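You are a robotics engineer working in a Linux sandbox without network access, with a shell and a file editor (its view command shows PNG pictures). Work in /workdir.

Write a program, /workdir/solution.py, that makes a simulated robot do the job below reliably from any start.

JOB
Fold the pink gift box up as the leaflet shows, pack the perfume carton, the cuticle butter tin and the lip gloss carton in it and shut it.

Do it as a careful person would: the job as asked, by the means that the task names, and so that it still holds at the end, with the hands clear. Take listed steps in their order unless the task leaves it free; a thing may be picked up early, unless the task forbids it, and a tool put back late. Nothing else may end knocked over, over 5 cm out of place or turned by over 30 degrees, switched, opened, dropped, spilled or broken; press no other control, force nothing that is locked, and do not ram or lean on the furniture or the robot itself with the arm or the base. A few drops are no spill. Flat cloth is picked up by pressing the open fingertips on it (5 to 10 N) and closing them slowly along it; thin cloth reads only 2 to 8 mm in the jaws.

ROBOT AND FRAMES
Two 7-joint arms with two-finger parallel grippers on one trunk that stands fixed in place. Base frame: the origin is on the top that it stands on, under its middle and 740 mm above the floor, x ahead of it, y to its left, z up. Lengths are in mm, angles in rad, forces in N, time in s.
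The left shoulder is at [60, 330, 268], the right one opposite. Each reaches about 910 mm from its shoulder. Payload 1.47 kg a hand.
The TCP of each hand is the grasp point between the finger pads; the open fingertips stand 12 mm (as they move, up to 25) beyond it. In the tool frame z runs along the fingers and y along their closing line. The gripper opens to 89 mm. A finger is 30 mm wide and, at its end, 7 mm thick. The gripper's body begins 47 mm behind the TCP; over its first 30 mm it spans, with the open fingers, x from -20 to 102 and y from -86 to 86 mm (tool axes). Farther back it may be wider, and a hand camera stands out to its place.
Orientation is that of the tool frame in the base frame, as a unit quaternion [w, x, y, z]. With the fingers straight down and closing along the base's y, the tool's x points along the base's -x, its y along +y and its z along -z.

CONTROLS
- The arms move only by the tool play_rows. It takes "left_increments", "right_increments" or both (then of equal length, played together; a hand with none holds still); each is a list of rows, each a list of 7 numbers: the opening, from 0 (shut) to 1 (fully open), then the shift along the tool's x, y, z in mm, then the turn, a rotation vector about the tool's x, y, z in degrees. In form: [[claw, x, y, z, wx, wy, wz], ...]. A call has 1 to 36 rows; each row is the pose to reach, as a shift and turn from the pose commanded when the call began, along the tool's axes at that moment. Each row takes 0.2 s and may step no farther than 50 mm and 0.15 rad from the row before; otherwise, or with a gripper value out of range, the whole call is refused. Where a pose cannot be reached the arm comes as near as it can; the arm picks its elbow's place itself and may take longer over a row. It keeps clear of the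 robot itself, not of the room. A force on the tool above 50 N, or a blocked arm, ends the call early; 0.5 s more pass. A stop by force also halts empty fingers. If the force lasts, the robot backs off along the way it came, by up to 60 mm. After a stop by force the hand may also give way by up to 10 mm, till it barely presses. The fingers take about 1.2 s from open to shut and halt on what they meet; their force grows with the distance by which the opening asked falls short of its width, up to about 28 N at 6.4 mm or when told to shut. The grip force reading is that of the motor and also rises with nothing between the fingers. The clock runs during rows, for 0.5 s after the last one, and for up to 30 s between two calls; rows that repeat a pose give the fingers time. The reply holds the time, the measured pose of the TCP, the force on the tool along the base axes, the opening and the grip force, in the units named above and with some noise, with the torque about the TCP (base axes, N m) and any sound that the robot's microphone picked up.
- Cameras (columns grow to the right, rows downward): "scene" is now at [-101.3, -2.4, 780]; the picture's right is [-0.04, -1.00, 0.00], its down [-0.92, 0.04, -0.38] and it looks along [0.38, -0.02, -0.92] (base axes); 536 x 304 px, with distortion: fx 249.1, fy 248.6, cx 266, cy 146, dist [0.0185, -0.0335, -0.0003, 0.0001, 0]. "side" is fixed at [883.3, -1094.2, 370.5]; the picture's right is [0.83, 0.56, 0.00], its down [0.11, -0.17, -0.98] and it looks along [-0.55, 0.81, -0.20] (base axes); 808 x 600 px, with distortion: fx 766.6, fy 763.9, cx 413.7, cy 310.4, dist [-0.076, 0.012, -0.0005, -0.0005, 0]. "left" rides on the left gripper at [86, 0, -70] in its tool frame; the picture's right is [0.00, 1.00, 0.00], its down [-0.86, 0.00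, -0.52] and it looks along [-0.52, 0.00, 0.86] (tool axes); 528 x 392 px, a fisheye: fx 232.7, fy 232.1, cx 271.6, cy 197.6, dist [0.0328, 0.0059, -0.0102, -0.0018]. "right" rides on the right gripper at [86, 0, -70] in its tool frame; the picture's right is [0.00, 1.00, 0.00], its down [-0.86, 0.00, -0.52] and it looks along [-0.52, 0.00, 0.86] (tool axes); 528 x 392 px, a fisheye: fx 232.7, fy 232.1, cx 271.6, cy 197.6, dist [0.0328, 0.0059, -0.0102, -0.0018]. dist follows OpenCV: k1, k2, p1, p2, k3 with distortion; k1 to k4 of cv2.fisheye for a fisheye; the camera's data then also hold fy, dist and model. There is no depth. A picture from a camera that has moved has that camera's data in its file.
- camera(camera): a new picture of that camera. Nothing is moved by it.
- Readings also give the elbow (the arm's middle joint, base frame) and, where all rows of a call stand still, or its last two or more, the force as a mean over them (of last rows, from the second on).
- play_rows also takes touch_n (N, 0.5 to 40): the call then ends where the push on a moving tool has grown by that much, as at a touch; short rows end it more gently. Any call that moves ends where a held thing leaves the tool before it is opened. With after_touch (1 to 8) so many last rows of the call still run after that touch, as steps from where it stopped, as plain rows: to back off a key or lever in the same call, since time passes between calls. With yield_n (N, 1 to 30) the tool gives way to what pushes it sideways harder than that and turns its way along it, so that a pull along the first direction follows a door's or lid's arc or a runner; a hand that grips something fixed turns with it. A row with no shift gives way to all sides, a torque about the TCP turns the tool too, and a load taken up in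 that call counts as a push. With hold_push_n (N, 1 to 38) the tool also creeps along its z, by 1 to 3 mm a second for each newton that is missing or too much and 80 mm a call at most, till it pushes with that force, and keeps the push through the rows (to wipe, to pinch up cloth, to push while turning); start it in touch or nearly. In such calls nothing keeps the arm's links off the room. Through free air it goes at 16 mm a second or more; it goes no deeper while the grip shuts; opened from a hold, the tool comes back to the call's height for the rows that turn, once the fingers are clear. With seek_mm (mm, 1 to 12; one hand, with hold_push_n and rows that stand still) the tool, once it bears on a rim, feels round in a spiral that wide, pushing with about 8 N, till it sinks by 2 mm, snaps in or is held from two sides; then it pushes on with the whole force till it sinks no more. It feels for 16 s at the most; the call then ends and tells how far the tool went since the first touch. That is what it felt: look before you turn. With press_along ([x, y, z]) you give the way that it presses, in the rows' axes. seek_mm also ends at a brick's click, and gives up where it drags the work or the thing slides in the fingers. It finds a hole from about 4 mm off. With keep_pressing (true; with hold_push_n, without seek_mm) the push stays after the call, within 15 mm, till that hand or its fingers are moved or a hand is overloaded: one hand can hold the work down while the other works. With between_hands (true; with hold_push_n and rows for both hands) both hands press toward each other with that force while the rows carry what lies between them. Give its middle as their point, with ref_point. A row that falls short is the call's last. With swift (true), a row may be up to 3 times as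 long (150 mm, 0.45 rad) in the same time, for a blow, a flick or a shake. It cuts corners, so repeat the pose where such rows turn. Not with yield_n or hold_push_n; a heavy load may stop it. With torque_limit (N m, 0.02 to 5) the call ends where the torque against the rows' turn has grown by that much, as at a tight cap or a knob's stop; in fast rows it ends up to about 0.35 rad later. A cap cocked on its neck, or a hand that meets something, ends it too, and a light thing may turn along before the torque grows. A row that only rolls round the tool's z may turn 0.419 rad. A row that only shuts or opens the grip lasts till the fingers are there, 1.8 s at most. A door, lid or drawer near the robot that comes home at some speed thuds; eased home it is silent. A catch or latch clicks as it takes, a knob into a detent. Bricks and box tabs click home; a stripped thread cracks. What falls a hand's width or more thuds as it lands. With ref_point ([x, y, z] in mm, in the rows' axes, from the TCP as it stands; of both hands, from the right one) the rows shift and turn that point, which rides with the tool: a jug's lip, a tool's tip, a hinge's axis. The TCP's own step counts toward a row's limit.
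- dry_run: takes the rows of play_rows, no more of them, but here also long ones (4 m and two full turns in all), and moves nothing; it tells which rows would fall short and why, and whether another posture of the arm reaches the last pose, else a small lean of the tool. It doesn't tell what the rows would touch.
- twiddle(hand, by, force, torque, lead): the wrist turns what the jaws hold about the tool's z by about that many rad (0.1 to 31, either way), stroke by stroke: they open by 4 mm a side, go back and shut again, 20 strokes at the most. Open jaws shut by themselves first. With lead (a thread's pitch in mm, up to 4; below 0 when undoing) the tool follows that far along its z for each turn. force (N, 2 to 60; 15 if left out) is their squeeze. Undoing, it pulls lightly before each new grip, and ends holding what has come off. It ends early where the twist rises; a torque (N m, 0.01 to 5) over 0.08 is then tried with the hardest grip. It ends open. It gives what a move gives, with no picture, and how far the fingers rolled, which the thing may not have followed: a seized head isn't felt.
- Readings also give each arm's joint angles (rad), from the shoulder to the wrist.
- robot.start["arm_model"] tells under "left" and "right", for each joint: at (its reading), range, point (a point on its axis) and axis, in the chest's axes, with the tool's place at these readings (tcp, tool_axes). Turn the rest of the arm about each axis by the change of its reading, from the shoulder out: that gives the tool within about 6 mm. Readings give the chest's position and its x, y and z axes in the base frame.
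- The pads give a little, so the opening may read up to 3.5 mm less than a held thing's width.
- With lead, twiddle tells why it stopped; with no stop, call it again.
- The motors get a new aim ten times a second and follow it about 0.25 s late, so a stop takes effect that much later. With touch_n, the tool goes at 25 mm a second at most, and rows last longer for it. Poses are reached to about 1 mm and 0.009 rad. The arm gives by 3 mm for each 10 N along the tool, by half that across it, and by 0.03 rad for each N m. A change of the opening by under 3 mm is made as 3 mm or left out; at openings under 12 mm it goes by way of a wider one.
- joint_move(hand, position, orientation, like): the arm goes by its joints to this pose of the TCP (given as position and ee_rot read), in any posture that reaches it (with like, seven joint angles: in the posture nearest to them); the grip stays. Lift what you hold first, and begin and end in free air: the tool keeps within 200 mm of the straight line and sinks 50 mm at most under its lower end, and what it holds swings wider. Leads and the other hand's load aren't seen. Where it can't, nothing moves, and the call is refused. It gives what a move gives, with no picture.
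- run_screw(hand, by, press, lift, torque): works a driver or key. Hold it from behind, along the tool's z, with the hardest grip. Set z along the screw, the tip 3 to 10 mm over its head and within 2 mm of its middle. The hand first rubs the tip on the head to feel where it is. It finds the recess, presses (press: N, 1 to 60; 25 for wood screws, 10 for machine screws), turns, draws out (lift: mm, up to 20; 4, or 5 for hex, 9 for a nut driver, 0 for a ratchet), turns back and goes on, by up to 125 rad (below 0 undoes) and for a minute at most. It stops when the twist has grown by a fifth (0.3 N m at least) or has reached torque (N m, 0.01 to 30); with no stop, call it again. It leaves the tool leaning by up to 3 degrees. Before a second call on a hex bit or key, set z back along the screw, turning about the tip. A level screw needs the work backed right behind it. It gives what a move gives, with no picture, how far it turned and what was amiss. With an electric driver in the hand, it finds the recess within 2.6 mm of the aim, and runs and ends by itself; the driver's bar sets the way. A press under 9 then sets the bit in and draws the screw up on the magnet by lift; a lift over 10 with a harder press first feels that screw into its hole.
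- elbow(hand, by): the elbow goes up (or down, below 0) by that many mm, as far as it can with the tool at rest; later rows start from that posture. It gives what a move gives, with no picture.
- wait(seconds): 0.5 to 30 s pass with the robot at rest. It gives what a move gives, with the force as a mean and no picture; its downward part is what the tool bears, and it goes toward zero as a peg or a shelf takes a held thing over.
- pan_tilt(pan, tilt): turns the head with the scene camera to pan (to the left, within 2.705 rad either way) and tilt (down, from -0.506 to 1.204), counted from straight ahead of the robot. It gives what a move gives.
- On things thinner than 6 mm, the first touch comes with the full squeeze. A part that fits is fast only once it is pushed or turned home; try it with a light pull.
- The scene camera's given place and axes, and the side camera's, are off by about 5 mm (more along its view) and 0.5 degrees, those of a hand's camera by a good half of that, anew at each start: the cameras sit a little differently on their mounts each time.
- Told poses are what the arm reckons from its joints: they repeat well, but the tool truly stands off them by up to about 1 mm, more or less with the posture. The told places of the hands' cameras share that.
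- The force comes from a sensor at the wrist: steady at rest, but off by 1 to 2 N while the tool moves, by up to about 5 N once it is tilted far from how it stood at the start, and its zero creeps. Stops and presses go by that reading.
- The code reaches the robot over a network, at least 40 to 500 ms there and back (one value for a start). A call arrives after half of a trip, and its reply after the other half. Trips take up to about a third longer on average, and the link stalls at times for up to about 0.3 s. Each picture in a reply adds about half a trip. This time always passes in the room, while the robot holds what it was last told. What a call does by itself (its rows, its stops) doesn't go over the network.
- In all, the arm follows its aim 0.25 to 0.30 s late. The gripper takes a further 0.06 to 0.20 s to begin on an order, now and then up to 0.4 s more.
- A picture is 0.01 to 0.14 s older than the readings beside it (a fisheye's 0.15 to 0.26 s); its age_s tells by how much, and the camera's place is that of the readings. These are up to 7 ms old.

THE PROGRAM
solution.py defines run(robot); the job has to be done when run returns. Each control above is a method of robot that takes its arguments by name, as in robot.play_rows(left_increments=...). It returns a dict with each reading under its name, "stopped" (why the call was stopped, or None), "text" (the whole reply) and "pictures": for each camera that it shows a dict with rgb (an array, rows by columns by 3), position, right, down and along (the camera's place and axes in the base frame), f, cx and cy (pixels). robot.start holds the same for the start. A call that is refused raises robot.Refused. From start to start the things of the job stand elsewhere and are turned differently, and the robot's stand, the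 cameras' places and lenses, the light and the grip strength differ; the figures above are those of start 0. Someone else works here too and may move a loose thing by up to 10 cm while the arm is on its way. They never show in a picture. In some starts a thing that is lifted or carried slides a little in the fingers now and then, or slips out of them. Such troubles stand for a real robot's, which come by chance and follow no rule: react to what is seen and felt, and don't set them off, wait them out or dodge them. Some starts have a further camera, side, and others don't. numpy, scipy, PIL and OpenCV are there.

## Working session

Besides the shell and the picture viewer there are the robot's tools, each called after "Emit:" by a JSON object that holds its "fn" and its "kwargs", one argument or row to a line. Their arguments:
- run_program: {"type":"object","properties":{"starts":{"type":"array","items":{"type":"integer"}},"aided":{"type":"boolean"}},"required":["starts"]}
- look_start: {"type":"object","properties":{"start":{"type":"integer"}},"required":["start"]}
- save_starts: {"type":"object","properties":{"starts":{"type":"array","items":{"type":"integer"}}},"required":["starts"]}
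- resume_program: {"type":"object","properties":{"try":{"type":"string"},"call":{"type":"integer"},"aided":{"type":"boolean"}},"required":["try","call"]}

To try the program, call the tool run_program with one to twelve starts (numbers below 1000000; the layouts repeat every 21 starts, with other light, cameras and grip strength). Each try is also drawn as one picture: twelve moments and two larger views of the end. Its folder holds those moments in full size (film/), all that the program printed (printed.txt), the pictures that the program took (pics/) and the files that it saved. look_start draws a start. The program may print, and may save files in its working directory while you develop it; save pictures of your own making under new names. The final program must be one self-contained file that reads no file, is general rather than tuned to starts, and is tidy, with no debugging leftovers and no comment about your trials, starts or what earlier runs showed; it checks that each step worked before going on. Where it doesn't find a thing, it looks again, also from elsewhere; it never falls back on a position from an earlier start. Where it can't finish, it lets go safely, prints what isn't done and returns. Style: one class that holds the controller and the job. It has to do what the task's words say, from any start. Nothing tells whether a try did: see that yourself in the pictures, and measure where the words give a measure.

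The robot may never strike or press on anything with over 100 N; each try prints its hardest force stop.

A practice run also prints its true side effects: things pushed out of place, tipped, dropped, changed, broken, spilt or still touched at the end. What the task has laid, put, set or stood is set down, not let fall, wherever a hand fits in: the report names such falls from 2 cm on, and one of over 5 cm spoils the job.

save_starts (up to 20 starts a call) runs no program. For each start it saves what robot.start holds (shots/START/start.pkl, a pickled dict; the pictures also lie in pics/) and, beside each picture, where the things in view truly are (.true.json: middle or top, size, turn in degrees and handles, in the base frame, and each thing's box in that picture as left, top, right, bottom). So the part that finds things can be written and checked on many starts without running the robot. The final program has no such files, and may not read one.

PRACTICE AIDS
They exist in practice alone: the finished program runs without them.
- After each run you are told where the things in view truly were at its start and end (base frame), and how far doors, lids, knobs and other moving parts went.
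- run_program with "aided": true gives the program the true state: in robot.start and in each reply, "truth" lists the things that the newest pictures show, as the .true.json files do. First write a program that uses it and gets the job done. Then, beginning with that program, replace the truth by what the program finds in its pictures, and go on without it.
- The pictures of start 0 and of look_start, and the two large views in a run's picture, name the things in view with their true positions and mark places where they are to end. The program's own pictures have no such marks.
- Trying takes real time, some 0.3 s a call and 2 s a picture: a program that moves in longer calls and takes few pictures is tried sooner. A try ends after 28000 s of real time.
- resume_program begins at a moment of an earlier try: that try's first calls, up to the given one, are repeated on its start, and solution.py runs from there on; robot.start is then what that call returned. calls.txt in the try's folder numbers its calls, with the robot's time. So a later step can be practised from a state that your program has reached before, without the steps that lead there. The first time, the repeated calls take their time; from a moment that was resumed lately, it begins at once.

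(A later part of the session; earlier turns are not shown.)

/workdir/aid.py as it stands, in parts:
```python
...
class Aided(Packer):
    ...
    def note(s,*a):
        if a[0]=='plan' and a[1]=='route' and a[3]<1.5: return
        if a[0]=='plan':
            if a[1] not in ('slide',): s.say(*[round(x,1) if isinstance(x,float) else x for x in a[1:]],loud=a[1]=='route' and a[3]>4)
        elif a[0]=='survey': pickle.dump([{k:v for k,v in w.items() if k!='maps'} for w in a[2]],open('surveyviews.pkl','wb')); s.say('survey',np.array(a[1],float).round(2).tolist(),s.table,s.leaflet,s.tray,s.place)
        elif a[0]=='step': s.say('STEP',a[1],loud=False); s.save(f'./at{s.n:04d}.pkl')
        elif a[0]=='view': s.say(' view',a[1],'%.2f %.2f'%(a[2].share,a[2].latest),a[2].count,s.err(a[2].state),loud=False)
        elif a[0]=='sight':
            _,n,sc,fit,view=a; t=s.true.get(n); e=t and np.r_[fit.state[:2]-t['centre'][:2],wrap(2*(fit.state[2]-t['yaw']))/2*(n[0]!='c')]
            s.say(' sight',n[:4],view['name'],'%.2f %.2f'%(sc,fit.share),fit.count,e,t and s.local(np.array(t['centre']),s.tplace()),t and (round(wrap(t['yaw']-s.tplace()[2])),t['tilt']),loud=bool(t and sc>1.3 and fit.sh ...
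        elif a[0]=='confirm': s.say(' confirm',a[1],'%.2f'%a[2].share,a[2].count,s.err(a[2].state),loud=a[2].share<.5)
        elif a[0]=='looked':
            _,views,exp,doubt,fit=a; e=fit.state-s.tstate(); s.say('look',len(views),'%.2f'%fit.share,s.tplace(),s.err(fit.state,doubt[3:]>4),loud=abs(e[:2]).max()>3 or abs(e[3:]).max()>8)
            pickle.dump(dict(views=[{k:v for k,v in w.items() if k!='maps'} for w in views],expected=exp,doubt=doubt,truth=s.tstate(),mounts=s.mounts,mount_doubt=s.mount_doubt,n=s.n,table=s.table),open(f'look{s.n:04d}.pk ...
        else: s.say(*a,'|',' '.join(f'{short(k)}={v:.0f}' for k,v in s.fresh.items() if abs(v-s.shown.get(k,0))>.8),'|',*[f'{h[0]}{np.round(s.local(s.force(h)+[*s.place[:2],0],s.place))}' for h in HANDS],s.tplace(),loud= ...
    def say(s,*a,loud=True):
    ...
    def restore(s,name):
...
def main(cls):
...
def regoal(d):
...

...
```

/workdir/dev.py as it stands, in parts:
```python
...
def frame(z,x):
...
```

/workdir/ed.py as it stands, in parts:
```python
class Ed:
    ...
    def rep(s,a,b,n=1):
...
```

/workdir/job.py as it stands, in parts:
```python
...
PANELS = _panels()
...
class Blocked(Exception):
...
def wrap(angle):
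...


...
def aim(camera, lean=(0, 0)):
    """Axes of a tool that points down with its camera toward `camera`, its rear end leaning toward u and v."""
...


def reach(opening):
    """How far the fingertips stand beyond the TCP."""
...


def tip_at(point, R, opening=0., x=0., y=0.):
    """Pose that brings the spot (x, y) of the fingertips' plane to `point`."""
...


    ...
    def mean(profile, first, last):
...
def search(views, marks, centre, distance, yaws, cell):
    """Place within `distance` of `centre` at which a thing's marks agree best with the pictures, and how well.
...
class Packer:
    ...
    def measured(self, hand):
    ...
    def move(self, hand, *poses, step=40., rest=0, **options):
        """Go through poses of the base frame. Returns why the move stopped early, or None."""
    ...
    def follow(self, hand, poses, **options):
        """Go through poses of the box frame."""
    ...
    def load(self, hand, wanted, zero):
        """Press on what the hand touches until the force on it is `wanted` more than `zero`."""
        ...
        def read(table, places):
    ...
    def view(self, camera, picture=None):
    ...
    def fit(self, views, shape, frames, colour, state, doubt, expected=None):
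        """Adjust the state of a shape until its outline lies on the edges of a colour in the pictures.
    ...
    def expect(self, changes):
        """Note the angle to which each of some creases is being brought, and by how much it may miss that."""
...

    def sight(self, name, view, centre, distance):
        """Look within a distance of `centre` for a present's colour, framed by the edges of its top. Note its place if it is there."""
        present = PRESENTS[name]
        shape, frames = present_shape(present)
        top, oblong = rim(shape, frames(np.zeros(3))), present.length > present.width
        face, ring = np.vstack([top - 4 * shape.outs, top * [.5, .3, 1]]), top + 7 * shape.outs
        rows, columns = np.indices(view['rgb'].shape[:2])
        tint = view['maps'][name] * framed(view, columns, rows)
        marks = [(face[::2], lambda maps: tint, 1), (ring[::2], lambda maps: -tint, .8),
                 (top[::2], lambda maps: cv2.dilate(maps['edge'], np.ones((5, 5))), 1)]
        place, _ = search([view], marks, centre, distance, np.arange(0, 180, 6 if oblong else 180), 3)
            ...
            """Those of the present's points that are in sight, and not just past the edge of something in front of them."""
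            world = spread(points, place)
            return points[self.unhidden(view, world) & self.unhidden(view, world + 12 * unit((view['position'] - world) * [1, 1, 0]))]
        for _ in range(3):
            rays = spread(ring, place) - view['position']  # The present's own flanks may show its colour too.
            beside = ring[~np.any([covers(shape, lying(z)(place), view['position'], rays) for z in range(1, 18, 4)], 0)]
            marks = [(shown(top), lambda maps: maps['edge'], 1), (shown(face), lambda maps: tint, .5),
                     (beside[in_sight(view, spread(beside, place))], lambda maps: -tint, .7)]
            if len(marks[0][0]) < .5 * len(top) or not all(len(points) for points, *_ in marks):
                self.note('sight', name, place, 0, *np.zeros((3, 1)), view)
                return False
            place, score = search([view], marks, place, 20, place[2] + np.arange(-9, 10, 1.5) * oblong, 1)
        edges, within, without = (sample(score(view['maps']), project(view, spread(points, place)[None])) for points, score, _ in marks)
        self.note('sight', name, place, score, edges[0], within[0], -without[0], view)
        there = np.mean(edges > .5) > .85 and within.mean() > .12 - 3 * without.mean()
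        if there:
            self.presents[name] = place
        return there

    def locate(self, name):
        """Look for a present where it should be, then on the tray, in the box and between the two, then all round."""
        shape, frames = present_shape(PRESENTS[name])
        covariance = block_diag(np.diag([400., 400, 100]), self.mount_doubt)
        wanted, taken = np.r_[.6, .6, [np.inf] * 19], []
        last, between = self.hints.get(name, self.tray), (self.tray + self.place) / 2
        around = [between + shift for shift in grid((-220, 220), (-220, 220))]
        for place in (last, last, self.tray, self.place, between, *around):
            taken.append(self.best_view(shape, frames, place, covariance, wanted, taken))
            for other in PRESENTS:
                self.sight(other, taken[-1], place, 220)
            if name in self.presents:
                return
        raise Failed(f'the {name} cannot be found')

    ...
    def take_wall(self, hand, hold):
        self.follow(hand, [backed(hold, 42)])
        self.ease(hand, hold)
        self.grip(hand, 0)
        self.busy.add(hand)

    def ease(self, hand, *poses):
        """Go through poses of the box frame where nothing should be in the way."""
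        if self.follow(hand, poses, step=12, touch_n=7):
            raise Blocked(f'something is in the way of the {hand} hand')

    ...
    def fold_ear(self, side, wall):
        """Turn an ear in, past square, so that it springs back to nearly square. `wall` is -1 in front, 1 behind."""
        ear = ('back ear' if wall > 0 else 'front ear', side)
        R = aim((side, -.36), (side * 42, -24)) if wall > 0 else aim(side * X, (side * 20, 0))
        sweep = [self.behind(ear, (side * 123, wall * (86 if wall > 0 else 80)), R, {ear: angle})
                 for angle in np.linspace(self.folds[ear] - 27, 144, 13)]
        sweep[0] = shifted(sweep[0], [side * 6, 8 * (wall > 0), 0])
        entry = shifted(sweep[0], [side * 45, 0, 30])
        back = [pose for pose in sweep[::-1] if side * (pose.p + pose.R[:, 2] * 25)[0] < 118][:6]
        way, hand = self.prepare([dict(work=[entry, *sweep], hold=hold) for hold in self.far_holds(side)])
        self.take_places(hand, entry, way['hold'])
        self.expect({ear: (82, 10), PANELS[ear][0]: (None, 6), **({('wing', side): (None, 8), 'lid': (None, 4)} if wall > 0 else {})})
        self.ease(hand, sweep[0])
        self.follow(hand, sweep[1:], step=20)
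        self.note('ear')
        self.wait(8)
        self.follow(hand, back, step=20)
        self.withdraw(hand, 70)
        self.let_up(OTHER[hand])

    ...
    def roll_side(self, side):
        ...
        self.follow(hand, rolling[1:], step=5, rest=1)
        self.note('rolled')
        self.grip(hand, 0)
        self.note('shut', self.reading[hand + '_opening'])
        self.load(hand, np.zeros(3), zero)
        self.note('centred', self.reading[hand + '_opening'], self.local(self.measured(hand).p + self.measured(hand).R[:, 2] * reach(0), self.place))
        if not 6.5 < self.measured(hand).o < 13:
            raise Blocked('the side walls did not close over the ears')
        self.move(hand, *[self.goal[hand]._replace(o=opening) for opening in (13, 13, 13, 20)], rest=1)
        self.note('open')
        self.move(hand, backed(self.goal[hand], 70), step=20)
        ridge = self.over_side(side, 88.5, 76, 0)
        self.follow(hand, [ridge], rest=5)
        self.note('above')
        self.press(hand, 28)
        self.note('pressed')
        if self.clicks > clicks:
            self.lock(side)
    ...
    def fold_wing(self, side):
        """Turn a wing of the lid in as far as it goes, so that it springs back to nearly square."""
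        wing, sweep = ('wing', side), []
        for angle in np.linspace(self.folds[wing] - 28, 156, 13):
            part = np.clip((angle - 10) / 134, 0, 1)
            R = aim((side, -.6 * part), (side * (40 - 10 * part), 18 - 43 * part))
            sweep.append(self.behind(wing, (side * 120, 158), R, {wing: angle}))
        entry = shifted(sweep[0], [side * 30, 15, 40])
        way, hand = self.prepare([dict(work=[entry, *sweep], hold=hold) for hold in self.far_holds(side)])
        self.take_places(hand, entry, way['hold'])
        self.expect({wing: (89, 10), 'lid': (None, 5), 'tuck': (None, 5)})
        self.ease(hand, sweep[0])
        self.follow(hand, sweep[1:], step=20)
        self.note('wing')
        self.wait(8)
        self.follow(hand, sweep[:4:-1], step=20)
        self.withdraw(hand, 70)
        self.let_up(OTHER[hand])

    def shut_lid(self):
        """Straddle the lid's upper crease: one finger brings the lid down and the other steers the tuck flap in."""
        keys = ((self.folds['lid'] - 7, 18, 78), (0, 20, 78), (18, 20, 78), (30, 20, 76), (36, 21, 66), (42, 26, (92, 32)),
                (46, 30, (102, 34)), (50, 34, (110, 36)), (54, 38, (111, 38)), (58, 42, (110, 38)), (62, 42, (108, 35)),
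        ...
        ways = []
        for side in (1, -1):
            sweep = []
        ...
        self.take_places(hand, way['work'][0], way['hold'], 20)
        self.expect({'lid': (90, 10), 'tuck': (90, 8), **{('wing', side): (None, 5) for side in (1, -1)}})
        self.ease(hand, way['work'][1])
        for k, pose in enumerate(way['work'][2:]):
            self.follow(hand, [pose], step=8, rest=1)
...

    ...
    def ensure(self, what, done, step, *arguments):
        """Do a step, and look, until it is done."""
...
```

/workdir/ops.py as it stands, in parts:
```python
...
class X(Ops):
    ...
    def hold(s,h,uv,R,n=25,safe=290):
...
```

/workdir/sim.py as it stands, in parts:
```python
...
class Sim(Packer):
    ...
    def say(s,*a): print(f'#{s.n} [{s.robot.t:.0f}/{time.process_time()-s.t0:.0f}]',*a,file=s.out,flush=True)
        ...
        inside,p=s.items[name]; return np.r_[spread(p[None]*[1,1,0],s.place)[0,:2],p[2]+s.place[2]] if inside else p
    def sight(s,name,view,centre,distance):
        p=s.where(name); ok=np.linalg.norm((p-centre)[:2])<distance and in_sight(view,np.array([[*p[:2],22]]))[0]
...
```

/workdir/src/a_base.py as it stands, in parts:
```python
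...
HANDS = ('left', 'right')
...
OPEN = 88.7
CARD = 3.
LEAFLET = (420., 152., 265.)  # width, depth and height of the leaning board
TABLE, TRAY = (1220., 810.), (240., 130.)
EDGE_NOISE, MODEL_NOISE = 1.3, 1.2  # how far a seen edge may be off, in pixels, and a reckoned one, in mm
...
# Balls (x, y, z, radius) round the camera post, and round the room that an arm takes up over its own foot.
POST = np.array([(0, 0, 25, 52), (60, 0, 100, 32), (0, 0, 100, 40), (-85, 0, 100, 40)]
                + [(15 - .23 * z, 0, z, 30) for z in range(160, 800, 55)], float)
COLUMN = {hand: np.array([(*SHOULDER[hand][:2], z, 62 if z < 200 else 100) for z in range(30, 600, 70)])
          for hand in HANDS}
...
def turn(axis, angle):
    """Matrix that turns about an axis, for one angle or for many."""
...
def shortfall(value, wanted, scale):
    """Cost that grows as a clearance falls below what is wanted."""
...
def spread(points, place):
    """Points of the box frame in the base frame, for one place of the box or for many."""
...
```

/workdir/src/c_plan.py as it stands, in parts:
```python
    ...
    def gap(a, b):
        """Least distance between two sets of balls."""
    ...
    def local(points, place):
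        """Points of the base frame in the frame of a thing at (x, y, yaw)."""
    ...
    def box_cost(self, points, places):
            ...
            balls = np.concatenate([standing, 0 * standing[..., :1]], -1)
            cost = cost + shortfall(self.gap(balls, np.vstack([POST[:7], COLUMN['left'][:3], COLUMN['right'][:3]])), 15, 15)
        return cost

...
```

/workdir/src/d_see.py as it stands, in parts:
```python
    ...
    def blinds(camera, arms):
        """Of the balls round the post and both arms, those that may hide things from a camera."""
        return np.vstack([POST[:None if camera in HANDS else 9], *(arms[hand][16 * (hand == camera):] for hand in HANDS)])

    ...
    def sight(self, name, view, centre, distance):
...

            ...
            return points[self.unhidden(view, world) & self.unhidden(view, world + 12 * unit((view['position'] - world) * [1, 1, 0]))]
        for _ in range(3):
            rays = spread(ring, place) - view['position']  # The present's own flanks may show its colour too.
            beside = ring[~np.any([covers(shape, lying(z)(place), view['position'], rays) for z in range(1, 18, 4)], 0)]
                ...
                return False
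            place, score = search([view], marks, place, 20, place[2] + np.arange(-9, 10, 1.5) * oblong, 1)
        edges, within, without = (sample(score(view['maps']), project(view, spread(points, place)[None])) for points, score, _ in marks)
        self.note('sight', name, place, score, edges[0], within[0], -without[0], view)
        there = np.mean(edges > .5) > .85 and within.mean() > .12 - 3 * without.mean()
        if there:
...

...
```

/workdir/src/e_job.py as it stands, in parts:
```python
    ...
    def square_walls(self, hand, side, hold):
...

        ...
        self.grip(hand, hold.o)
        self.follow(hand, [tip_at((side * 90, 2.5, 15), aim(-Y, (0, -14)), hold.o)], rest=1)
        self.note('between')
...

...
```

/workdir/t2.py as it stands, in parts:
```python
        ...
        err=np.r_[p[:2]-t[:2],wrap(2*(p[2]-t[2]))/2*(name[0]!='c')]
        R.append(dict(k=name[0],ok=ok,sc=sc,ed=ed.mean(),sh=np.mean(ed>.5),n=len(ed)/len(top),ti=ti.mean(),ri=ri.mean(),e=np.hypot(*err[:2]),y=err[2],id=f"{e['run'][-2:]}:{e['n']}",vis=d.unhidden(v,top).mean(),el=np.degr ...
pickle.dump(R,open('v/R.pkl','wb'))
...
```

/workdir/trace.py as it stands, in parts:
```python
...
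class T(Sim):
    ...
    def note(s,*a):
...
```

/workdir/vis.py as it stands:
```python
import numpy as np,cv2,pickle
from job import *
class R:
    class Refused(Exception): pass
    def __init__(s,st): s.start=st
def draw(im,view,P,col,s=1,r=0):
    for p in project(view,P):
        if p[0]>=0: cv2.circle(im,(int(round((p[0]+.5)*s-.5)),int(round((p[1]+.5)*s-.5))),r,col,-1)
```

View /workdir/v/t.png

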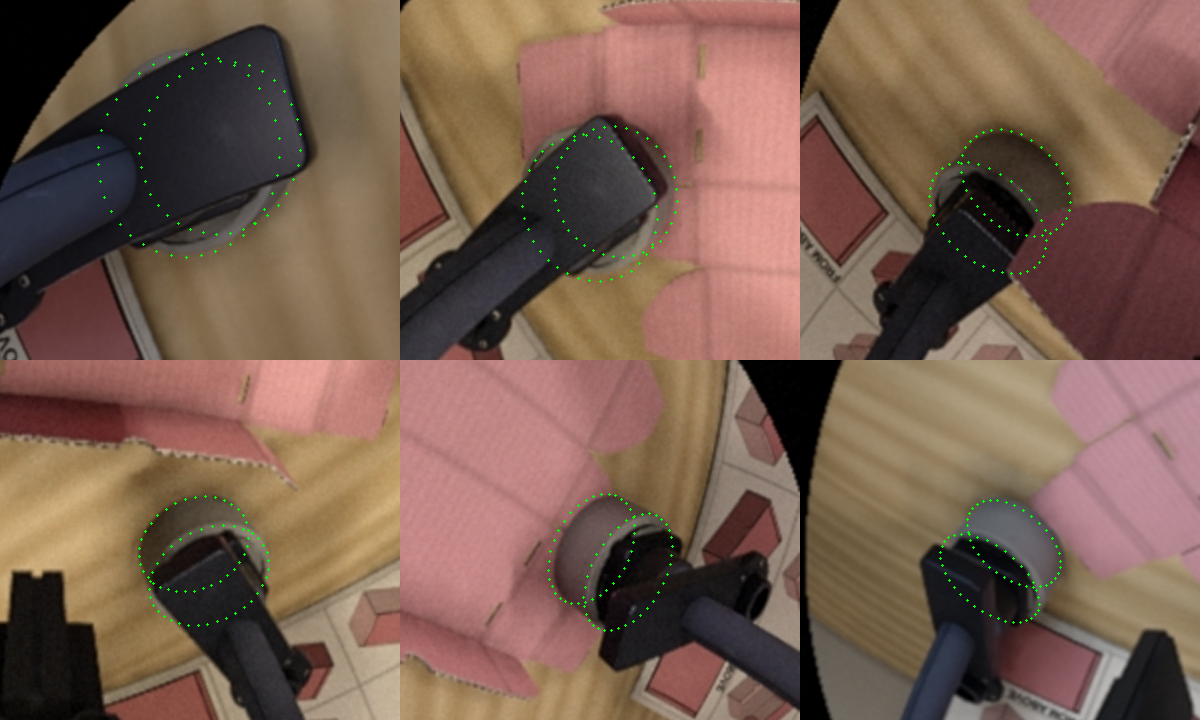

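```bash
cd /workdir && export OMP_NUM_THREADS=1 && cp -r src v/src_0820 && cat > t5.py <<'E'
from ed import Ed
with Ed('src/a_base.py') as rep:
    rep("POST = np.array([(0, 0, 25, 52), (60, 0, 100, 32),","POST = np.array([(0, 0, 25, 52), (28, 0, 55, 48), (60, 0, 100, 32),")
    rep("CARD = 3.\n","CARD = 3.\nINSIDE = np.array([86., 53, 63])  # half the length and width of the room in the box, and its height\n")
with Ed('src/c_plan.py') as rep:
    rep("""            cost = cost + shortfall(self.gap(balls, np.vstack([POST[:7], COLUMN['left'][:3], COLUMN['right'][:3]])), 15, 15)
""","""            room = self.gap(balls, np.vstack([POST[:8], COLUMN['left'][:3], COLUMN['right'][:3]]))
            cost = cost + shortfall(room, 15, 15) + shortfall(room, 3, 4)
""")
with Ed('src/d_see.py') as rep:
    rep("POST[:None if camera in HANDS else 9]","POST[:None if camera in HANDS else 10]")
    rep("""        for _ in range(3):
            rays = spread""","""        for span in (20, 20, 5):
            outline = self.local(spread(top, place), self.place)
            if (abs(outline.mean(0)) < INSIDE).all():  # It cannot reach through the walls of the box.
                place = place - turn(Z, self.place[2]) @ (np.maximum(outline.max(0) - INSIDE, 0) + np.minimum(outline.min(0) + INSIDE, 0))
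            rays = spread""")
    rep("place, score = search([view], marks, place, 20, place[2]","place, merit = search([view], marks, place, span, place[2]")
    rep("self.note('sight', name, place, score, edges[0]","self.note('sight', name, place, merit, edges[0]")
E
python t5.py && python build.py && python t2.py | grep -v weakest
```

```text
p 106 visible 74 accepted 73 err pct [ 1.6  2.9 24.8] yaw [0.5 1.  2. ] single [1.4 7.7 1.2 0.9 2.2 0.7 1.3 1.3 2.4]
 missed: [51:636 sc0.91 ed0.58 sh0.59 n0.59 t0.95 r0.21 e418 el47 d251 b1] [54:654 sc0.41 ed0.30 sh0.16 n0.59 t0.74 r0.36 e117 el59 d208 b1]
 wrong: [44:629 sc1.32 ed0.85 sh1.00 n1.00 t0.95 r0.00 e8 el43 d215 b0] [52:706 sc1.05 ed0.79 sh0.90 n0.76 t0.54 r0.00 e25 el52 d226 b1]
 near false: [52:692 sc0.70 ed0.68 sh0.85 n0.96 t0.04 r0.00 e121 el56 d212 b1] [51:618 sc0.72 ed0.66 sh0.80 n1.00 t0.11 r0.01 e121 el56 d214 b1] [58:722 sc1.01 ed0.66 sh0.65 n1.00 t0.79 r0.06 e219 el17 d599 b1]
c 105 visible 69 accepted 69 err pct [1.4 2.3 5.1] yaw [0. 0. 0.] single [1.4 0.9 1.2 1.  2.1 1.3 0.8 2.4]
 missed:
 wrong: [51:543 sc1.23 ed0.73 sh1.00 n0.81 t1.00 r0.00 e5 el50 d397 b0]
 near false: [45:746 sc0.79 ed0.76 sh0.88 n1.00 t0.07 r0.01 e291 el35 d305 b1] [58:717 sc0.74 ed0.74 sh0.89 n0.56 t0.00 r0.00 e194 el30 d595 b0] [58:695 sc0.71 ed0.71 sh0.91 n1.00 t0.00 r0.00 e206 el19 d559 b0]
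l 103 visible 63 accepted 61 err pct [ 1.5  3.7 17.2] yaw [ 0.5  1.  15. ] single [1.7 0.6 1.2 1.1 0.8 1.9]
 missed: [42:606 sc0.78 ed0.68 sh0.98 n1.00 t0.89 r0.51 e31 el16 d526 b0] [45:736 sc0.99 ed0.69 sh0.85 n0.90 t0.84 r0.17 e9 el36 d413 b0] [51:623 sc0.95 ed0.65 sh0.83 n1.00 t0.62 r0.00 e2 el74 d193 b1] [21:602 sc0.84 ed0.64 sh0.91 n1.00 t0.85 r0.34 e32 el15 d553 b0]
 wrong: [44:647 sc1.19 ed0.75 sh0.94 n0.88 t1.00 r0.08 e17 el34 d449 b0] [45:743 sc1.21 ed0.74 sh1.00 n0.66 t0.93 r0.01 e10 el46 d527 b0] [52:709 sc1.07 ed0.72 sh0.85 n0.71 t0.71 r0.00 e13 el50 d325 b1] [54:647 sc1.22 ed0.75 sh0.96 n0.93 t0.98 r0.03 e5 el22 d466 b0] [54:667 sc1.22 ed0.77 sh1.00 n0.78 t0.90 r0.00 e7 el51 d228 b0] [58:717 sc1.15 ed0.79 sh1.00 n0.86 t0.72 r0.00 e4 el37 d499 b0]
 near false: [47:568 sc0.74 ed0.74 sh0.81 n1.00 t0.00 r0.00 e267 el35 d522 b0] [45:737 sc0.72 ed0.72 sh0.85 n0.71 t0.00 r0.00 e226 el29 d692 b0] [42:606 sc0.78 ed0.68 sh0.98 n1.00 t0.89 r0.51 e31 el16 d526 b0]
```

```bash
cd /workdir && export OMP_NUM_THREADS=1 && python t.py p:52:706 l:52:709 l:51:623 p:44:629 l:51:618 l:52:692 p:51:636 p:54:654 l:44:647
```

```text
(no output)
```

View /workdir/v/t.png

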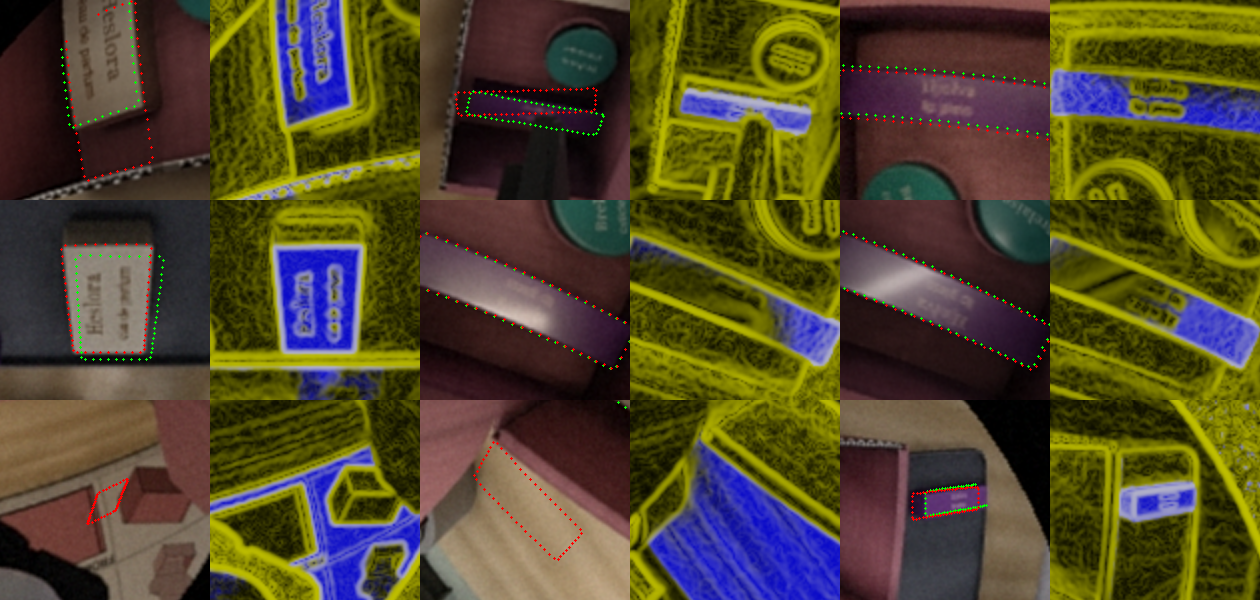

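```bash
cd /workdir && export OMP_NUM_THREADS=1 && cat > t5.py <<'E'
from ed import Ed
with Ed('src/d_see.py') as rep:
    rep('''    def sight(self, name, view, centre, distance):
        """Look within a distance of `centre` for a present's colour, framed by the edges of its top. Note its place if it is there."""
''','''    def sight(self, name, view, centre, distance, share=.5):
        """Look within a distance of `centre` for a present's colour, framed by the edges of its top.

        Its place is noted if it is there and if that share of its outline is in sight.
        """
''')
    rep("if len(marks[0][0]) < .5 * len(top) or","if len(marks[0][0]) < share * len(top) or")
    rep("self.sight(other, taken[-1], place, 220)","self.sight(other, taken[-1], place, 220, .6 if other == name else .9)")
    rep("there = np.mean(edges > .5) > .85 and","there = np.mean(edges > .45) > .85 and")
with Ed('src/e_job.py') as rep:
    rep("""        self.expect({ear: (82, 10), PANELS[ear][0]: (None, 6), **({('wing', side): (None, 8), 'lid': (None, 4)} if wall > 0 else {})})
        self.ease(hand, sweep[0])
""","""        self.approach(hand, sweep[0], ear)
        self.expect({ear: (82, 10), PANELS[ear][0]: (None, 6), **({('wing', side): (None, 8), 'lid': (None, 4)} if wall > 0 else {})})
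""")
    rep("""        self.expect({wing: (89, 10), 'lid': (None, 5), 'tuck': (None, 5)})
        self.ease(hand, sweep[0])
""","""        self.approach(hand, sweep[0], wing, 'lid')
        self.expect({wing: (89, 10), 'lid': (None, 5), 'tuck': (None, 5)})
""")
    rep("""        self.expect({'lid': (90, 10), 'tuck': (90, 8), **{('wing', side): (None, 5) for side in (1, -1)}})
        self.ease(hand, way['work'][1])
""","""        self.approach(hand, way['work'][1], 'lid', 'tuck')
        self.expect({'lid': (90, 10), 'tuck': (90, 8), **{('wing', side): (None, 5) for side in (1, -1)}})
""")
    rep("""        self.ease(hand, hold)
""","""        self.approach(hand, hold, 'front', 'back')
""")
    rep('''    def ease(self, hand, *poses):
        """Go through poses of the box frame where nothing should be in the way."""
        if self.follow(hand, poses, step=12, touch_n=7):
''','''    def approach(self, hand, pose, *creases):
        """Go to a pose of the box frame. Nothing is in the way unless one of these creases is not at its angle."""
        if self.follow(hand, [pose], step=12, touch_n=7):
            self.expect(dict.fromkeys(creases, (None, 25)))
''')
    rep("""        self.move(hand, *[self.goal[hand]._replace(o=opening) for opening in (13, 13, 13, 20)], rest=1)
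""","""        self.load(hand, Z * 18, zero)  # The pads draw the inner wall down, so that its tabs catch in their slots.
        self.note('drawn', self.local(self.measured(hand).p + self.measured(hand).R[:, 2] * reach(0), self.place))
        self.move(hand, *[self.goal[hand]._replace(o=opening) for opening in (13, 13, 13, 20)], rest=1)
""")
with Ed('aid.py') as rep:
    rep("""_,n,sc,fit,view=a; t=s.true.get(n); e=t and np.r_[fit.state[:2]-t['centre'][:2],wrap(2*(fit.state[2]-t['yaw']))/2*(n[0]!='c')]""",
        """_,n,pl,sc,ed,wi,wo,view=a; t=s.true.get(n); e=t and np.r_[pl[:2]-t['centre'][:2],wrap(2*(pl[2]-t['yaw']))/2*(n[0]!='c')]; ok=np.mean(ed>.45)>.85 and wi.mean()>.12+3*wo.mean()""")
    rep("""'%.2f %.2f'%(sc,fit.share),fit.count,e,""","""'%.2f %.2f'%(sc,np.mean(ed>.45)),int(ok),e,""")
    rep("loud=bool(t and sc>1.3 and fit.share>.45 and abs(e).max()>5))","loud=bool(t and ok and abs(e).max()>5))")
with Ed('sim.py') as rep:
    rep("def sight(s,name,view,centre,distance):","def sight(s,name,view,centre,distance,share=0):")
E
python t5.py && python build.py && grep -n 'ease(' job.py; sed -i 's/sh=np.mean(ed>.5)/sh=np.mean(ed>.45)/' t2.py; python t2.py | grep -v weakest | cut -c1-420
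cat > solution.py <<'E'
import sys; sys.path.insert(0,'/workdir')
from aid import *
@main(Aided)
def run(d):
    d.restore('/workdir/runs/079_start50/at0364.pkl'); regoal(d); d.n=364; d.quiet=2
    job.print=lambda *a: d.say('PRINT',*a)
    d.view('left'); d.view('right')
    n=[0]
    def done():
        n[0]+=1
        return -1 in d.locked or n[0]>2
    d.ensure('roll', done, d.roll_side, -1)
E
```

```text
p 106 visible 74 accepted 73 err pct [ 1.6  2.9 24.8] yaw [0.5 1.  2. ] single [1.4 7.7 1.2 0.9 2.2 0.7 1.3 1.3 2.4]
 missed: [51:636 sc0.91 ed0.58 sh0.59 n0.59 t0.95 r0.21 e418 el47 d251 b1] [54:654 sc0.41 ed0.30 sh0.22 n0.59 t0.74 r0.36 e117 el59 d208 b1]
 wrong: [44:629 sc1.32 ed0.85 sh1.00 n1.00 t0.95 r0.00 e8 el43 d215 b0] [52:706 sc1.05 ed0.79 sh0.90 n0.76 t0.54 r0.00 e25 el52 d226 b1]
 near false: [52:692 sc0.70 ed0.68 sh0.85 n0.96 t0.04 r0.00 e121 el56 d212 b1] [51:618 sc0.72 ed0.66 sh0.87 n1.00 t0.11 r0.01 e121 el56 d214 b1] [58:722 sc1.01 ed0.66 sh0.74 n1.00 t0.79 r0.06 e219 el17 d599 b1]
c 105 visible 69 accepted 69 err pct [1.4 2.3 5.1] yaw [0. 0. 0.] single [1.4 0.9 1.2 1.  2.1 1.3 0.8 2.4]
 missed:
 wrong: [51:543 sc1.23 ed0.73 sh1.00 n0.81 t1.00 r0.00 e5 el50 d397 b0]
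 near false: [45:746 sc0.79 ed0.76 sh0.91 n1.00 t0.07 r0.01 e291 el35 d305 b1] [58:717 sc0.74 ed0.74 sh0.94 n0.56 t0.00 r0.00 e194 el30 d595 b0] [58:695 sc0.71 ed0.71 sh0.94 n1.00 t0.00 r0.00 e206 el19 d559 b0]
l 103 visible 63 accepted 63 err pct [ 1.6  4.2 17.2] yaw [ 0.5  1.  15. ] single [1.7 0.6 1.2 1.1 0.8 1.9]
 missed: [42:606 sc0.78 ed0.68 sh0.98 n1.00 t0.89 r0.51 e31 el16 d526 b0] [21:602 sc0.84 ed0.64 sh0.93 n1.00 t0.85 r0.34 e32 el15 d553 b0]
 wrong: [44:647 sc1.19 ed0.75 sh0.94 n0.88 t1.00 r0.08 e17 el34 d449 b0] [45:736 sc0.99 ed0.69 sh0.87 n0.90 t0.84 r0.17 e9 el36 d413 b0] [45:743 sc1.21 ed0.74 sh1.00 n0.66 t0.93 r0.01 e10 el46 d527 b0] [52:709 sc1.07 ed0.72 sh0.90 n0.71 t0.71 r0.00 e13 el50 d325 b1] [54:647 sc1.22 ed0.75 sh0.96 n0.93 t0.98 r0.03 e5 el22 d466 b0] [54:667 sc1.22 ed0.77 sh1.00 n0.78 t0.90 r0.00 e7 el51 d228 b0] [58:717 sc1.15 ed0.79 sh1
 near false: [47:568 sc0.74 ed0.74 sh1.00 n1.00 t0.00 r0.00 e267 el35 d522 b0] [45:737 sc0.72 ed0.72 sh0.88 n0.71 t0.00 r0.00 e226 el29 d692 b0] [42:606 sc0.78 ed0.68 sh0.98 n1.00 t0.89 r0.51 e31 el16 d526 b0]
```

```bash
cd /workdir && sed -i 's/within.mean() > .12 - 3/within.mean() > .25 - 3/' src/d_see.py && sed -i 's/wi.mean()>.12+3/wi.mean()>.25+3/' aid.py && python build.py
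```

```text
(no output)
```

Emit:
{"fn": "resume_program", "kwargs": {
  "try": "079_start50",
  "call": 364,
  "aided": true
}}

```text
start 50: the program ran to its end; ended at 1294 s after 111 calls; force stops 0; side effects: none; picture: runs/080_start50/film.png
truly, at the start (base frame, mm): pink gift box middle [162.0, 44.0, 2.0], turned 72.0 degrees; perfume carton middle [137.0, 498.0, 13.0], turned -71.0 degrees; pink gift box inside top [159.0, 45.0, 3.0], turned 72.0 degrees; cuticle butter tin middle [62.0, 472.0, 13.0], turned -71.0 degrees; lip gloss carton middle [203.0, 521.0, 13.0], turned -71.0 degrees; pink gift box right front ear middle [277.0, 127.0, 2.0], turned to -0.0 degrees (shut 90.0, open 0.0); present tray middle [128.0, 495.0, 5.0], turned -71.0 degrees; pink gift box front wall middle [244.0, 18.0, 2.0], turned to 0.0 degrees (shut 90.0, open 0.0); pink gift box right outer wall middle [200.0, 163.0, 2.0], turned to -0.0 degrees (shut 90.0, open 0.0); pink gift box right wall top middle [211.0, 197.0, 2.0], turned to 0.0 degrees (shut 90.0, open 0.0); pink gift box right inner wall middle [221.0, 229.0, 2.0], turned to 0.0 degrees (shut 90.0, open 0.0); pink gift box left front ear middle [208.0, -90.0, 2.0], turned to -0.0 degrees (shut 90.0, open 0.0)
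truly, at the end (base frame, mm): pink gift box middle [205.0, 17.0, 2.0], turned 121.0 degrees; perfume carton middle [137.0, 498.0, 13.0], turned -71.0 degrees; pink gift box inside top [202.0, 15.0, 3.0], turned 121.0 degrees; cuticle butter tin middle [62.0, 472.0, 13.0], turned -71.0 degrees; lip gloss carton middle [203.0, 521.0, 13.0], turned -71.0 degrees; pink gift box tuck flap middle [145.0, -19.0, 194.0], turned to 25.1 degrees (shut 90.0, open 0.0); pink gift box right lid wing middle [91.0, 71.0, 116.0], turned to 0.3 degrees (shut 90.0, open 0.0); pink gift box lid middle [145.0, -20.0, 116.0], turned to 0.1 degrees (shut 90.0, open 0.0); pink gift box right front ear middle [186.0, 115.0, 34.0], turned to 80.2 degrees (shut 90.0, open 0.0); pink gift box right back ear middle [127.0, 80.0, 35.0], turned to 78.3 degrees (shut 90.0, open 0.0); pink gift box front wall middle [255.0, 46.0, 33.0], turned to 84.1 degrees (shut 90.0, open 0.0); pink gift box back wall middle [155.0, -13.0, 33.0], turned to 81.6 degrees (shut 90.0, open 0.0); pink gift box left lid wing middle [199.0, -110.0, 116.0], turned to 0.2 degrees (shut 90.0, open 0.0); pink gift box right outer wall middle [141.0, 124.0, 2.0], turned to 0.0 degrees (shut 90.0, open 0.0); pink gift box left inner wall middle [258.0, -72.0, 64.0], turned to 70.7 degrees (shut 90.0, open 0.0); pink gift box right wall top middle [123.0, 154.0, 2.0], turned to -0.5 degrees (shut 90.0, open 0.0)
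truly, parts that move: pink gift box right front ear turns from 90 (shut) to 0 (open) degrees: -0 at the start, -14.5 to 135.7 on the way, 80.2 at the end; pink gift box front wall turns from 90 (shut) to 0 (open) degrees: 0 at the start, 0 to 141.9 on the way, 84.1 at the end; pink gift box right outer wall turns from 90 (shut) to 0 (open) degrees: -0 at the start, -0 to 1.1 on the way, 0 at the end; pink gift box right wall top turns from 90 (shut) to 0 (open) degrees: 0 at the start, -1 to 0.1 on the way, -0.5 at the end; pink gift box right inner wall turns from 90 (shut) to 0 (open) degrees: 0 at the start, 0 to 1.1 on the way, 0.4 at the end; pink gift box left front ear turns from 90 (shut) to 0 (open) degrees: -0 at the start, -14.5 to 142.1 on the way, 84.1 at the end; pink gift box right back ear turns from 90 (shut) to 0 (open) degrees: 0 at the start, -8.7 to 134.7 on the way, 78.3 at the end; pink gift box back wall turns from 90 (shut) to 0 (open) degrees: -0 at the start, -0.1 to 140.4 on the way, 81.6 at the end
```

```bash
cd /workdir; grep -v ' view \| route \|confirm' runs/080_start50/full.txt | cut -c1-200 | sed 's/\[[0-9]*\/[0-9]*\]//' | grep -v 'square [lr]'
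```

```text
#366  STEP roll
#366  114.5 right [241.3 178.7  90.3] None
#366  carry 0.8 [200.  20. 120.]
#379  look 1 0.92 [200.  20. 120.] err u+0.1 v-0.8 y+0.1 
#379  0.5 right [200.6  20.5 120.1] None
#388  nudged 2.7 | be+=88 fe+=80 i-=25 back=89 front=84 t-=3 | l[ 1. -0.  1.] r[-1.  1.  0.] [197.  16. 118.]
#390  between | be+=78 back=82 | l[ 1. -0.  1.] r[-1.  1.  0.] [197.  16. 118.]
#392  square 5.9248675727087665 [ 1.3 -1.  -8.1] | fe+=91 be+=91 front=93 back=90 | l[ 9.  1. 29.] r[-1.  1.  0.] [200.  19. 120.]
#393    ! stopped in row 36 (right hand): the held thing left the tool; the commanded pose is now the measured one
#394  caged | t-=4 | l[ 7.  0. 28.] r[-1.  1. -0.] [201.  18. 120.]
#396  raised | i-=40 t-=16 o-=90 fe-=90 be-=90 | l[ 5.  1. 25.] r[-5.  1.  2.] [201.  18. 120.]
#397  ridge [-85.1 -11.3  75.1] | t-=26 i-=46 | l[ 6.  0. 26.] r[-3.  1. 10.] [202.  18. 120.]
#398  ridge [-82.  -11.4  71.6] | t-=55 i-=36 | l[ 6.  0. 25.] r[-1.  0. 12.] [202.  18. 120.]
#399  ridge [-81.4 -11.2  69.8] | t-=69 i-=25 | l[ 6.  1. 26.] r[-5.  3. 18.] [202.  18. 120.]
#400  ridge [-80.9 -11.4  69.4] | i-=27 front=92 | l[ 6.  1. 26.] r[-9.  5. 23.] [202.  18. 120.]
#402  off | t-=42 | l[ 5.  1. 26.] r[-1.  1.  0.] [202.  18. 120.]
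#405  rolled | i-=109 t-=69 | l[ 4.  1. 26.] r[2. 0. 2.] [202.  18. 120.]
#406  shut 9.1 | i-=111 | l[ 4.  0. 25.] r[0. 0. 0.] [202.  18. 120.]
#406  centred 9.1 [-89.7  -9.7  11.7] |  | l[ 4.  0. 25.] r[0. 0. 0.] [202.  18. 120.]
#408  drawn [-89.7  -9.7  11.7] |  | l[ 5. -1. 29.] r[-1.  1. 17.] [202.  18. 120.]
#409  open | i-=105 | l[ 5. -2. 29.] r[0. 1. 0.] [202.  18. 120.]
#411  above | i-=65 t-=46 fe-=88 o-=54 be-=87 | l[ 3.  0. 27.] r[-1.  0. -0.] [203.  17. 120.]
#413  pressed | i-=72 t-=48 o-=52 | l[ 3. -0. 27.] r[ 1.  1. 28.] [203.  17. 120.]
#433  look 5 0.80 [203.  17. 120.] err u+0.7 v-1.2 y+0.6 front=84-0 back=81+0 lid=0-0 fe+=80-0 be+=78+2 fe-=84+2 be-=82+0 o-=51-2 t-=45+4 i-=64-5
#433  STEP roll
#433  0.2 right [203.7  18.2 120.6] None
#443  nudged 2.7 | be+=88 o-=50 back=88 | l[ 1. -1.  0.] r[-1.  1.  0.] [201.  15. 119.]
#445  between | be+=78 | l[ 1. -1.  0.] r[-1.  1.  0.] [201.  15. 119.]
#447  square 5.724867572708767 [ 1.5 -1.6 -8. ] | fe+=91 be+=91 o-=48 fe-=88 front=93 | l[ 8.  2. 30.] r[-1.  1.  0.] [204.  17. 121.]
#449  rolled | o-=90 i-=121 fe-=90 t-=58 be-=90 front=91 | l[ 6.  1. 25.] r[ 2.  0. -1.] [204.  17. 121.]
#450  shut 9.1 | t-=59 | l[ 6.  1. 25.] r[ 2. -0. -0.] [204.  17. 121.]
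#451  centred 9.1 [-90.   -9.9  11.4] | i-=120 | l[ 6.  0. 25.] r[-2.  2. -0.] [205.  17. 121.]
#453  drawn [-90.2 -10.2  10.8] | t-=60 | l[ 5. -0. 24.] r[-1.  1. 17.] [205.  17. 121.]
#454  open | i-=113 | l[ 6.  0. 28.] r[-0.  0.  0.] [205.  17. 121.]
#456  above | i-=71 t-=45 fe-=88 o-=51 be-=87 | l[ 5. -1. 28.] r[-1.  0. -0.] [205.  17. 121.]
#458  pressed | i-=75 t-=46 o-=50 | l[ 5. -0. 27.] r[-0.  5. 31.] [205.  17. 121.]
#475  look 5 0.79 [205.  17. 121.] err u-0.2 v-1.8 y+0.1 front=84+1 back=82-0 lid=0+0 fe+=80-1 be+=78+2 fe-=84+2 be-=82+0 o-=50-2 t-=45+4 i-=71-5
```

```bash
cd /workdir && export OMP_NUM_THREADS=1
cat > t5.py <<'E'
from ed import Ed
with Ed('src/e_job.py') as rep:
    rep("""        self.load(hand, Z * 18, zero)  # The pads draw the inner wall down, so that its tabs catch in their slots.
        self.note('drawn', self.local(self.measured(hand).p + self.measured(hand).R[:, 2] * reach(0), self.place))
""","")
    rep("tip_at((side * 90, 2.5, 15), aim(-Y, (0, -14)), hold.o)","tip_at((side * 90, 2.5, 13), aim(-Y, (0, -14)), hold.o)")
with Ed('aid.py') as rep:
    rep("""else: s.say(*a,'|',""","""else: s.say(*a,*(['F%.1f B%.1f'%(s.tf.get('front',0),s.tf.get('back',0))] if a[0] in('between','square','rolled','raised') and len(a)<4 else []),'|',""")
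E
python t5.py && python build.py; for s in 42 44 45 47 50 51 52 54 58; do grep -B60 -m1 ' square [0-9]' runs/079_start$s/full.txt | grep -E 'between|nudged| square [0-9]' | cut -d' ' -f3- | cut -c1-70 | tr '\n' ' '; python - <<E
import pickle,glob,re
L=open('runs/079_start$s/full.txt').read(); n=int(re.search(r'#(\d+) \S+ STEP roll',L)[1]); a=pickle.load(open('runs/079_start$s/at%04d.pkl'%n,'rb')); print('\n   true',a['tf']['front'],a['tf']['back'],'est %.1f %.1f'%(a['folds']['front'],a['folds']['back']))
E
done
```

```text
nudged 2.8 | be+=88 back=87 | l[-0.  0. -1.] r[ 1. -0. -1.] [ 256. -14 between | be+=78 back=82 | l[-0. -0. -0.] r[ 1. -0. -1.] [ 256. -140.  square 5.4248675727087665 [ 0.8 -1.9 -7.9] | fe+=90 be+=90 front=90 ba 
   true 81.8 72.9 est 82.7 73.3
nudged 2.7 | back=88 | l[0. 2. 9.] r[1. 1. 2.] [ 260. -142.   90.] between | fe+=81 be+=78 back=82 | l[-1.  0.  2.] r[1. 1. 2.] [ 262. -1 square 5.324867572708765 [ 0.5 -1.  -8.5] | fe+=90 be+=90 front=92 bac 
   true 83.9 72.2 est 84.8 71.7
nudged 2.8 | be+=89 back=88 | l[1. 1. 4.] r[-0.  0. -0.] [ 237. -161.  between | fe+=80 be+=79 back=82 | l[1. 0. 2.] r[-0.  0. -0.] [ 237. -1 square 5.524867572708768 [ 0.6 -1.3 -8.2] | fe+=90 be+=91 front=92 bac 
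   true 84.2 72.4 est 84.3 72.9
nudged 2.8 | be+=88 back=87 | l[ 0. -0.  0.] r[0. 0. 0.] [ 258. -122.  between | be+=80 back=82 | l[0. 0. 0.] r[0. 0. 0.] [ 257. -122.   88.] square 5.4248675727087665 [ 0.7 -0.6 -8.3] | fe+=90 be+=90 front=92 ba 
   true 82.9 72.5 est 84.0 74.3
nudged 2.7 | be+=88 i-=25 back=88 t-=3 | l[ 1. -0.  0.] r[-1.  1.  0.] between | be+=78 back=82 | l[ 0. -0.  1.] r[-1.  1.  0.] [198.  15. 11 square 5.324867572708765 [ 1.1 -1.1 -7.5] | fe+=91 be+=91 front=92 bac 
   true 84.3 72.3 est 85.4 72.2
nudged 2.7 | be+=88 back=89 | l[1. 0. 2.] r[-0. -1. -1.] [256. -61.  8 between | be+=78 back=82 | l[ 1. -1.  0.] r[-0. -0. -1.] [256. -61.  8 square 5.624867572708766 [ 1.3 -1.  -7.3] | fe+=90 be+=90 front=92 bac 
   true 84.2 72.0 est 84.4 71.7
nudged 2.9 | be+=88 i-=26 back=88 front=83 t-=2 | l[ 1. -0. -0.] r[ 1. between | be+=79 back=82 | l[ 0. -0. -0.] r[ 1. -1. -0.] [216. -82. 10 square 5.724867572708767 [ 0.7 -1.3 -6.5] | fe+=91 be+=91 front=91 bac 
   true 83.0 72.5 est 83.1 73.4
nudged 2.8 | be+=88 back=89 | l[ 1.  2. -2.] r[-0. -0.  0.] [ 262.   - between | be+=80 back=82 | l[ 1.  2. -2.] r[-0. -0.  0.] [ 263.   -3.  square 5.4248675727087665 [ 0.5  0.8 -7.5] | fe+=90 be+=90 front=92 ba 
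   true 83.4 72.0 est 83.7 71.9
nudged 2.7 | be+=88 back=86 | l[-0. -1.  1.] r[-0.  0. -1.] [ 237. -14 between | be+=82 back=82 | l[-0. -0.  1.] r[-0.  1. -1.] [ 237. -141.  square 5.4248675727087665 [ 1.  -1.6 -7.8] | fe+=91 be+=91 front=92 ba 
   true 84.3 72.4 est 84.3 74.7
```

Emit:
{"fn": "resume_program", "kwargs": {
  "try": "079_start50",
  "call": 364,
  "aided": true
}}

```text
start 50: the program ran to its end; ended at 1129 s after 61 calls; force stops 0; side effects: none; picture: runs/081_start50/film.png
truly, at the start (base frame, mm): pink gift box middle [162.0, 44.0, 2.0], turned 72.0 degrees; perfume carton middle [137.0, 498.0, 13.0], turned -71.0 degrees; pink gift box inside top [159.0, 45.0, 3.0], turned 72.0 degrees; cuticle butter tin middle [62.0, 472.0, 13.0], turned -71.0 degrees; lip gloss carton middle [203.0, 521.0, 13.0], turned -71.0 degrees; pink gift box right front ear middle [277.0, 127.0, 2.0], turned to -0.0 degrees (shut 90.0, open 0.0); present tray middle [128.0, 495.0, 5.0], turned -71.0 degrees; pink gift box front wall middle [244.0, 18.0, 2.0], turned to 0.0 degrees (shut 90.0, open 0.0); pink gift box right outer wall middle [200.0, 163.0, 2.0], turned to -0.0 degrees (shut 90.0, open 0.0); pink gift box right wall top middle [211.0, 197.0, 2.0], turned to 0.0 degrees (shut 90.0, open 0.0); pink gift box right inner wall middle [221.0, 229.0, 2.0], turned to 0.0 degrees (shut 90.0, open 0.0); pink gift box left front ear middle [208.0, -90.0, 2.0], turned to -0.0 degrees (shut 90.0, open 0.0)
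truly, at the end (base frame, mm): pink gift box middle [201.0, 15.0, 2.0], turned 119.0 degrees; perfume carton middle [137.0, 498.0, 13.0], turned -71.0 degrees; pink gift box inside top [197.0, 14.0, 3.0], turned 119.0 degrees; cuticle butter tin middle [62.0, 472.0, 13.0], turned -71.0 degrees; lip gloss carton middle [203.0, 521.0, 13.0], turned -71.0 degrees; pink gift box tuck flap middle [158.0, -8.0, 195.0], turned to 25.2 degrees (shut 90.0, open 0.0); pink gift box left wall top middle [244.0, -63.0, 64.0], turned to 93.9 degrees (shut 90.0, open 0.0); pink gift box left front ear middle [271.0, -49.0, 32.0], turned to 89.5 degrees (shut 90.0, open 0.0); pink gift box right lid wing middle [99.0, 79.0, 117.0], turned to 0.3 degrees (shut 90.0, open 0.0); pink gift box left lid wing middle [201.0, -105.0, 117.0], turned to 0.2 degrees (shut 90.0, open 0.0); pink gift box left outer wall middle [246.0, -66.0, 33.0], turned to 89.6 degrees (shut 90.0, open 0.0); pink gift box left inner wall middle [243.0, -60.0, 33.0], turned to 85.4 degrees (shut 90.0, open 0.0); pink gift box lid middle [150.0, -13.0, 117.0], turned to 0.1 degrees (shut 90.0, open 0.0); pink gift box left back ear middle [217.0, -78.0, 32.0], turned to 89.5 degrees (shut 90.0, open 0.0); pink gift box front wall middle [248.0, 42.0, 33.0], turned to 90.3 degrees (shut 90.0, open 0.0); pink gift box right front ear middle [181.0, 112.0, 32.0], turned to 80.2 degrees (shut 90.0, open 0.0)
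truly, parts that move: pink gift box right front ear turns from 90 (shut) to 0 (open) degrees: -0 at the start, -0 to 91.2 on the way, 80.2 at the end; pink gift box front wall turns from 90 (shut) to 0 (open) degrees: 0 at the start, 0 to 90.4 on the way, 90.3 at the end; pink gift box right outer wall turns from 90 (shut) to 0 (open) degrees: -0 at the start, -0 to 0.6 on the way, 0 at the end; pink gift box right wall top turns from 90 (shut) to 0 (open) degrees: 0 at the start, -0.6 to 0 on the way, -0.5 at the end; pink gift box right inner wall turns from 90 (shut) to 0 (open) degrees: 0 at the start, 0 to 0.5 on the way, 0.5 at the end; pink gift box left front ear turns from 90 (shut) to 0 (open) degrees: -0 at the start, -0 to 90.1 on the way, 89.5 at the end; pink gift box left lid wing turns from 90 (shut) to 0 (open) degrees: 0.3 at the start, 0.2 to 0.3 on the way, 0.2 at the end; pink gift box left back ear turns from 90 (shut) to 0 (open) degrees: 81.4 at the start, 81.4 to 90.1 on the way, 89.5 at the end
```

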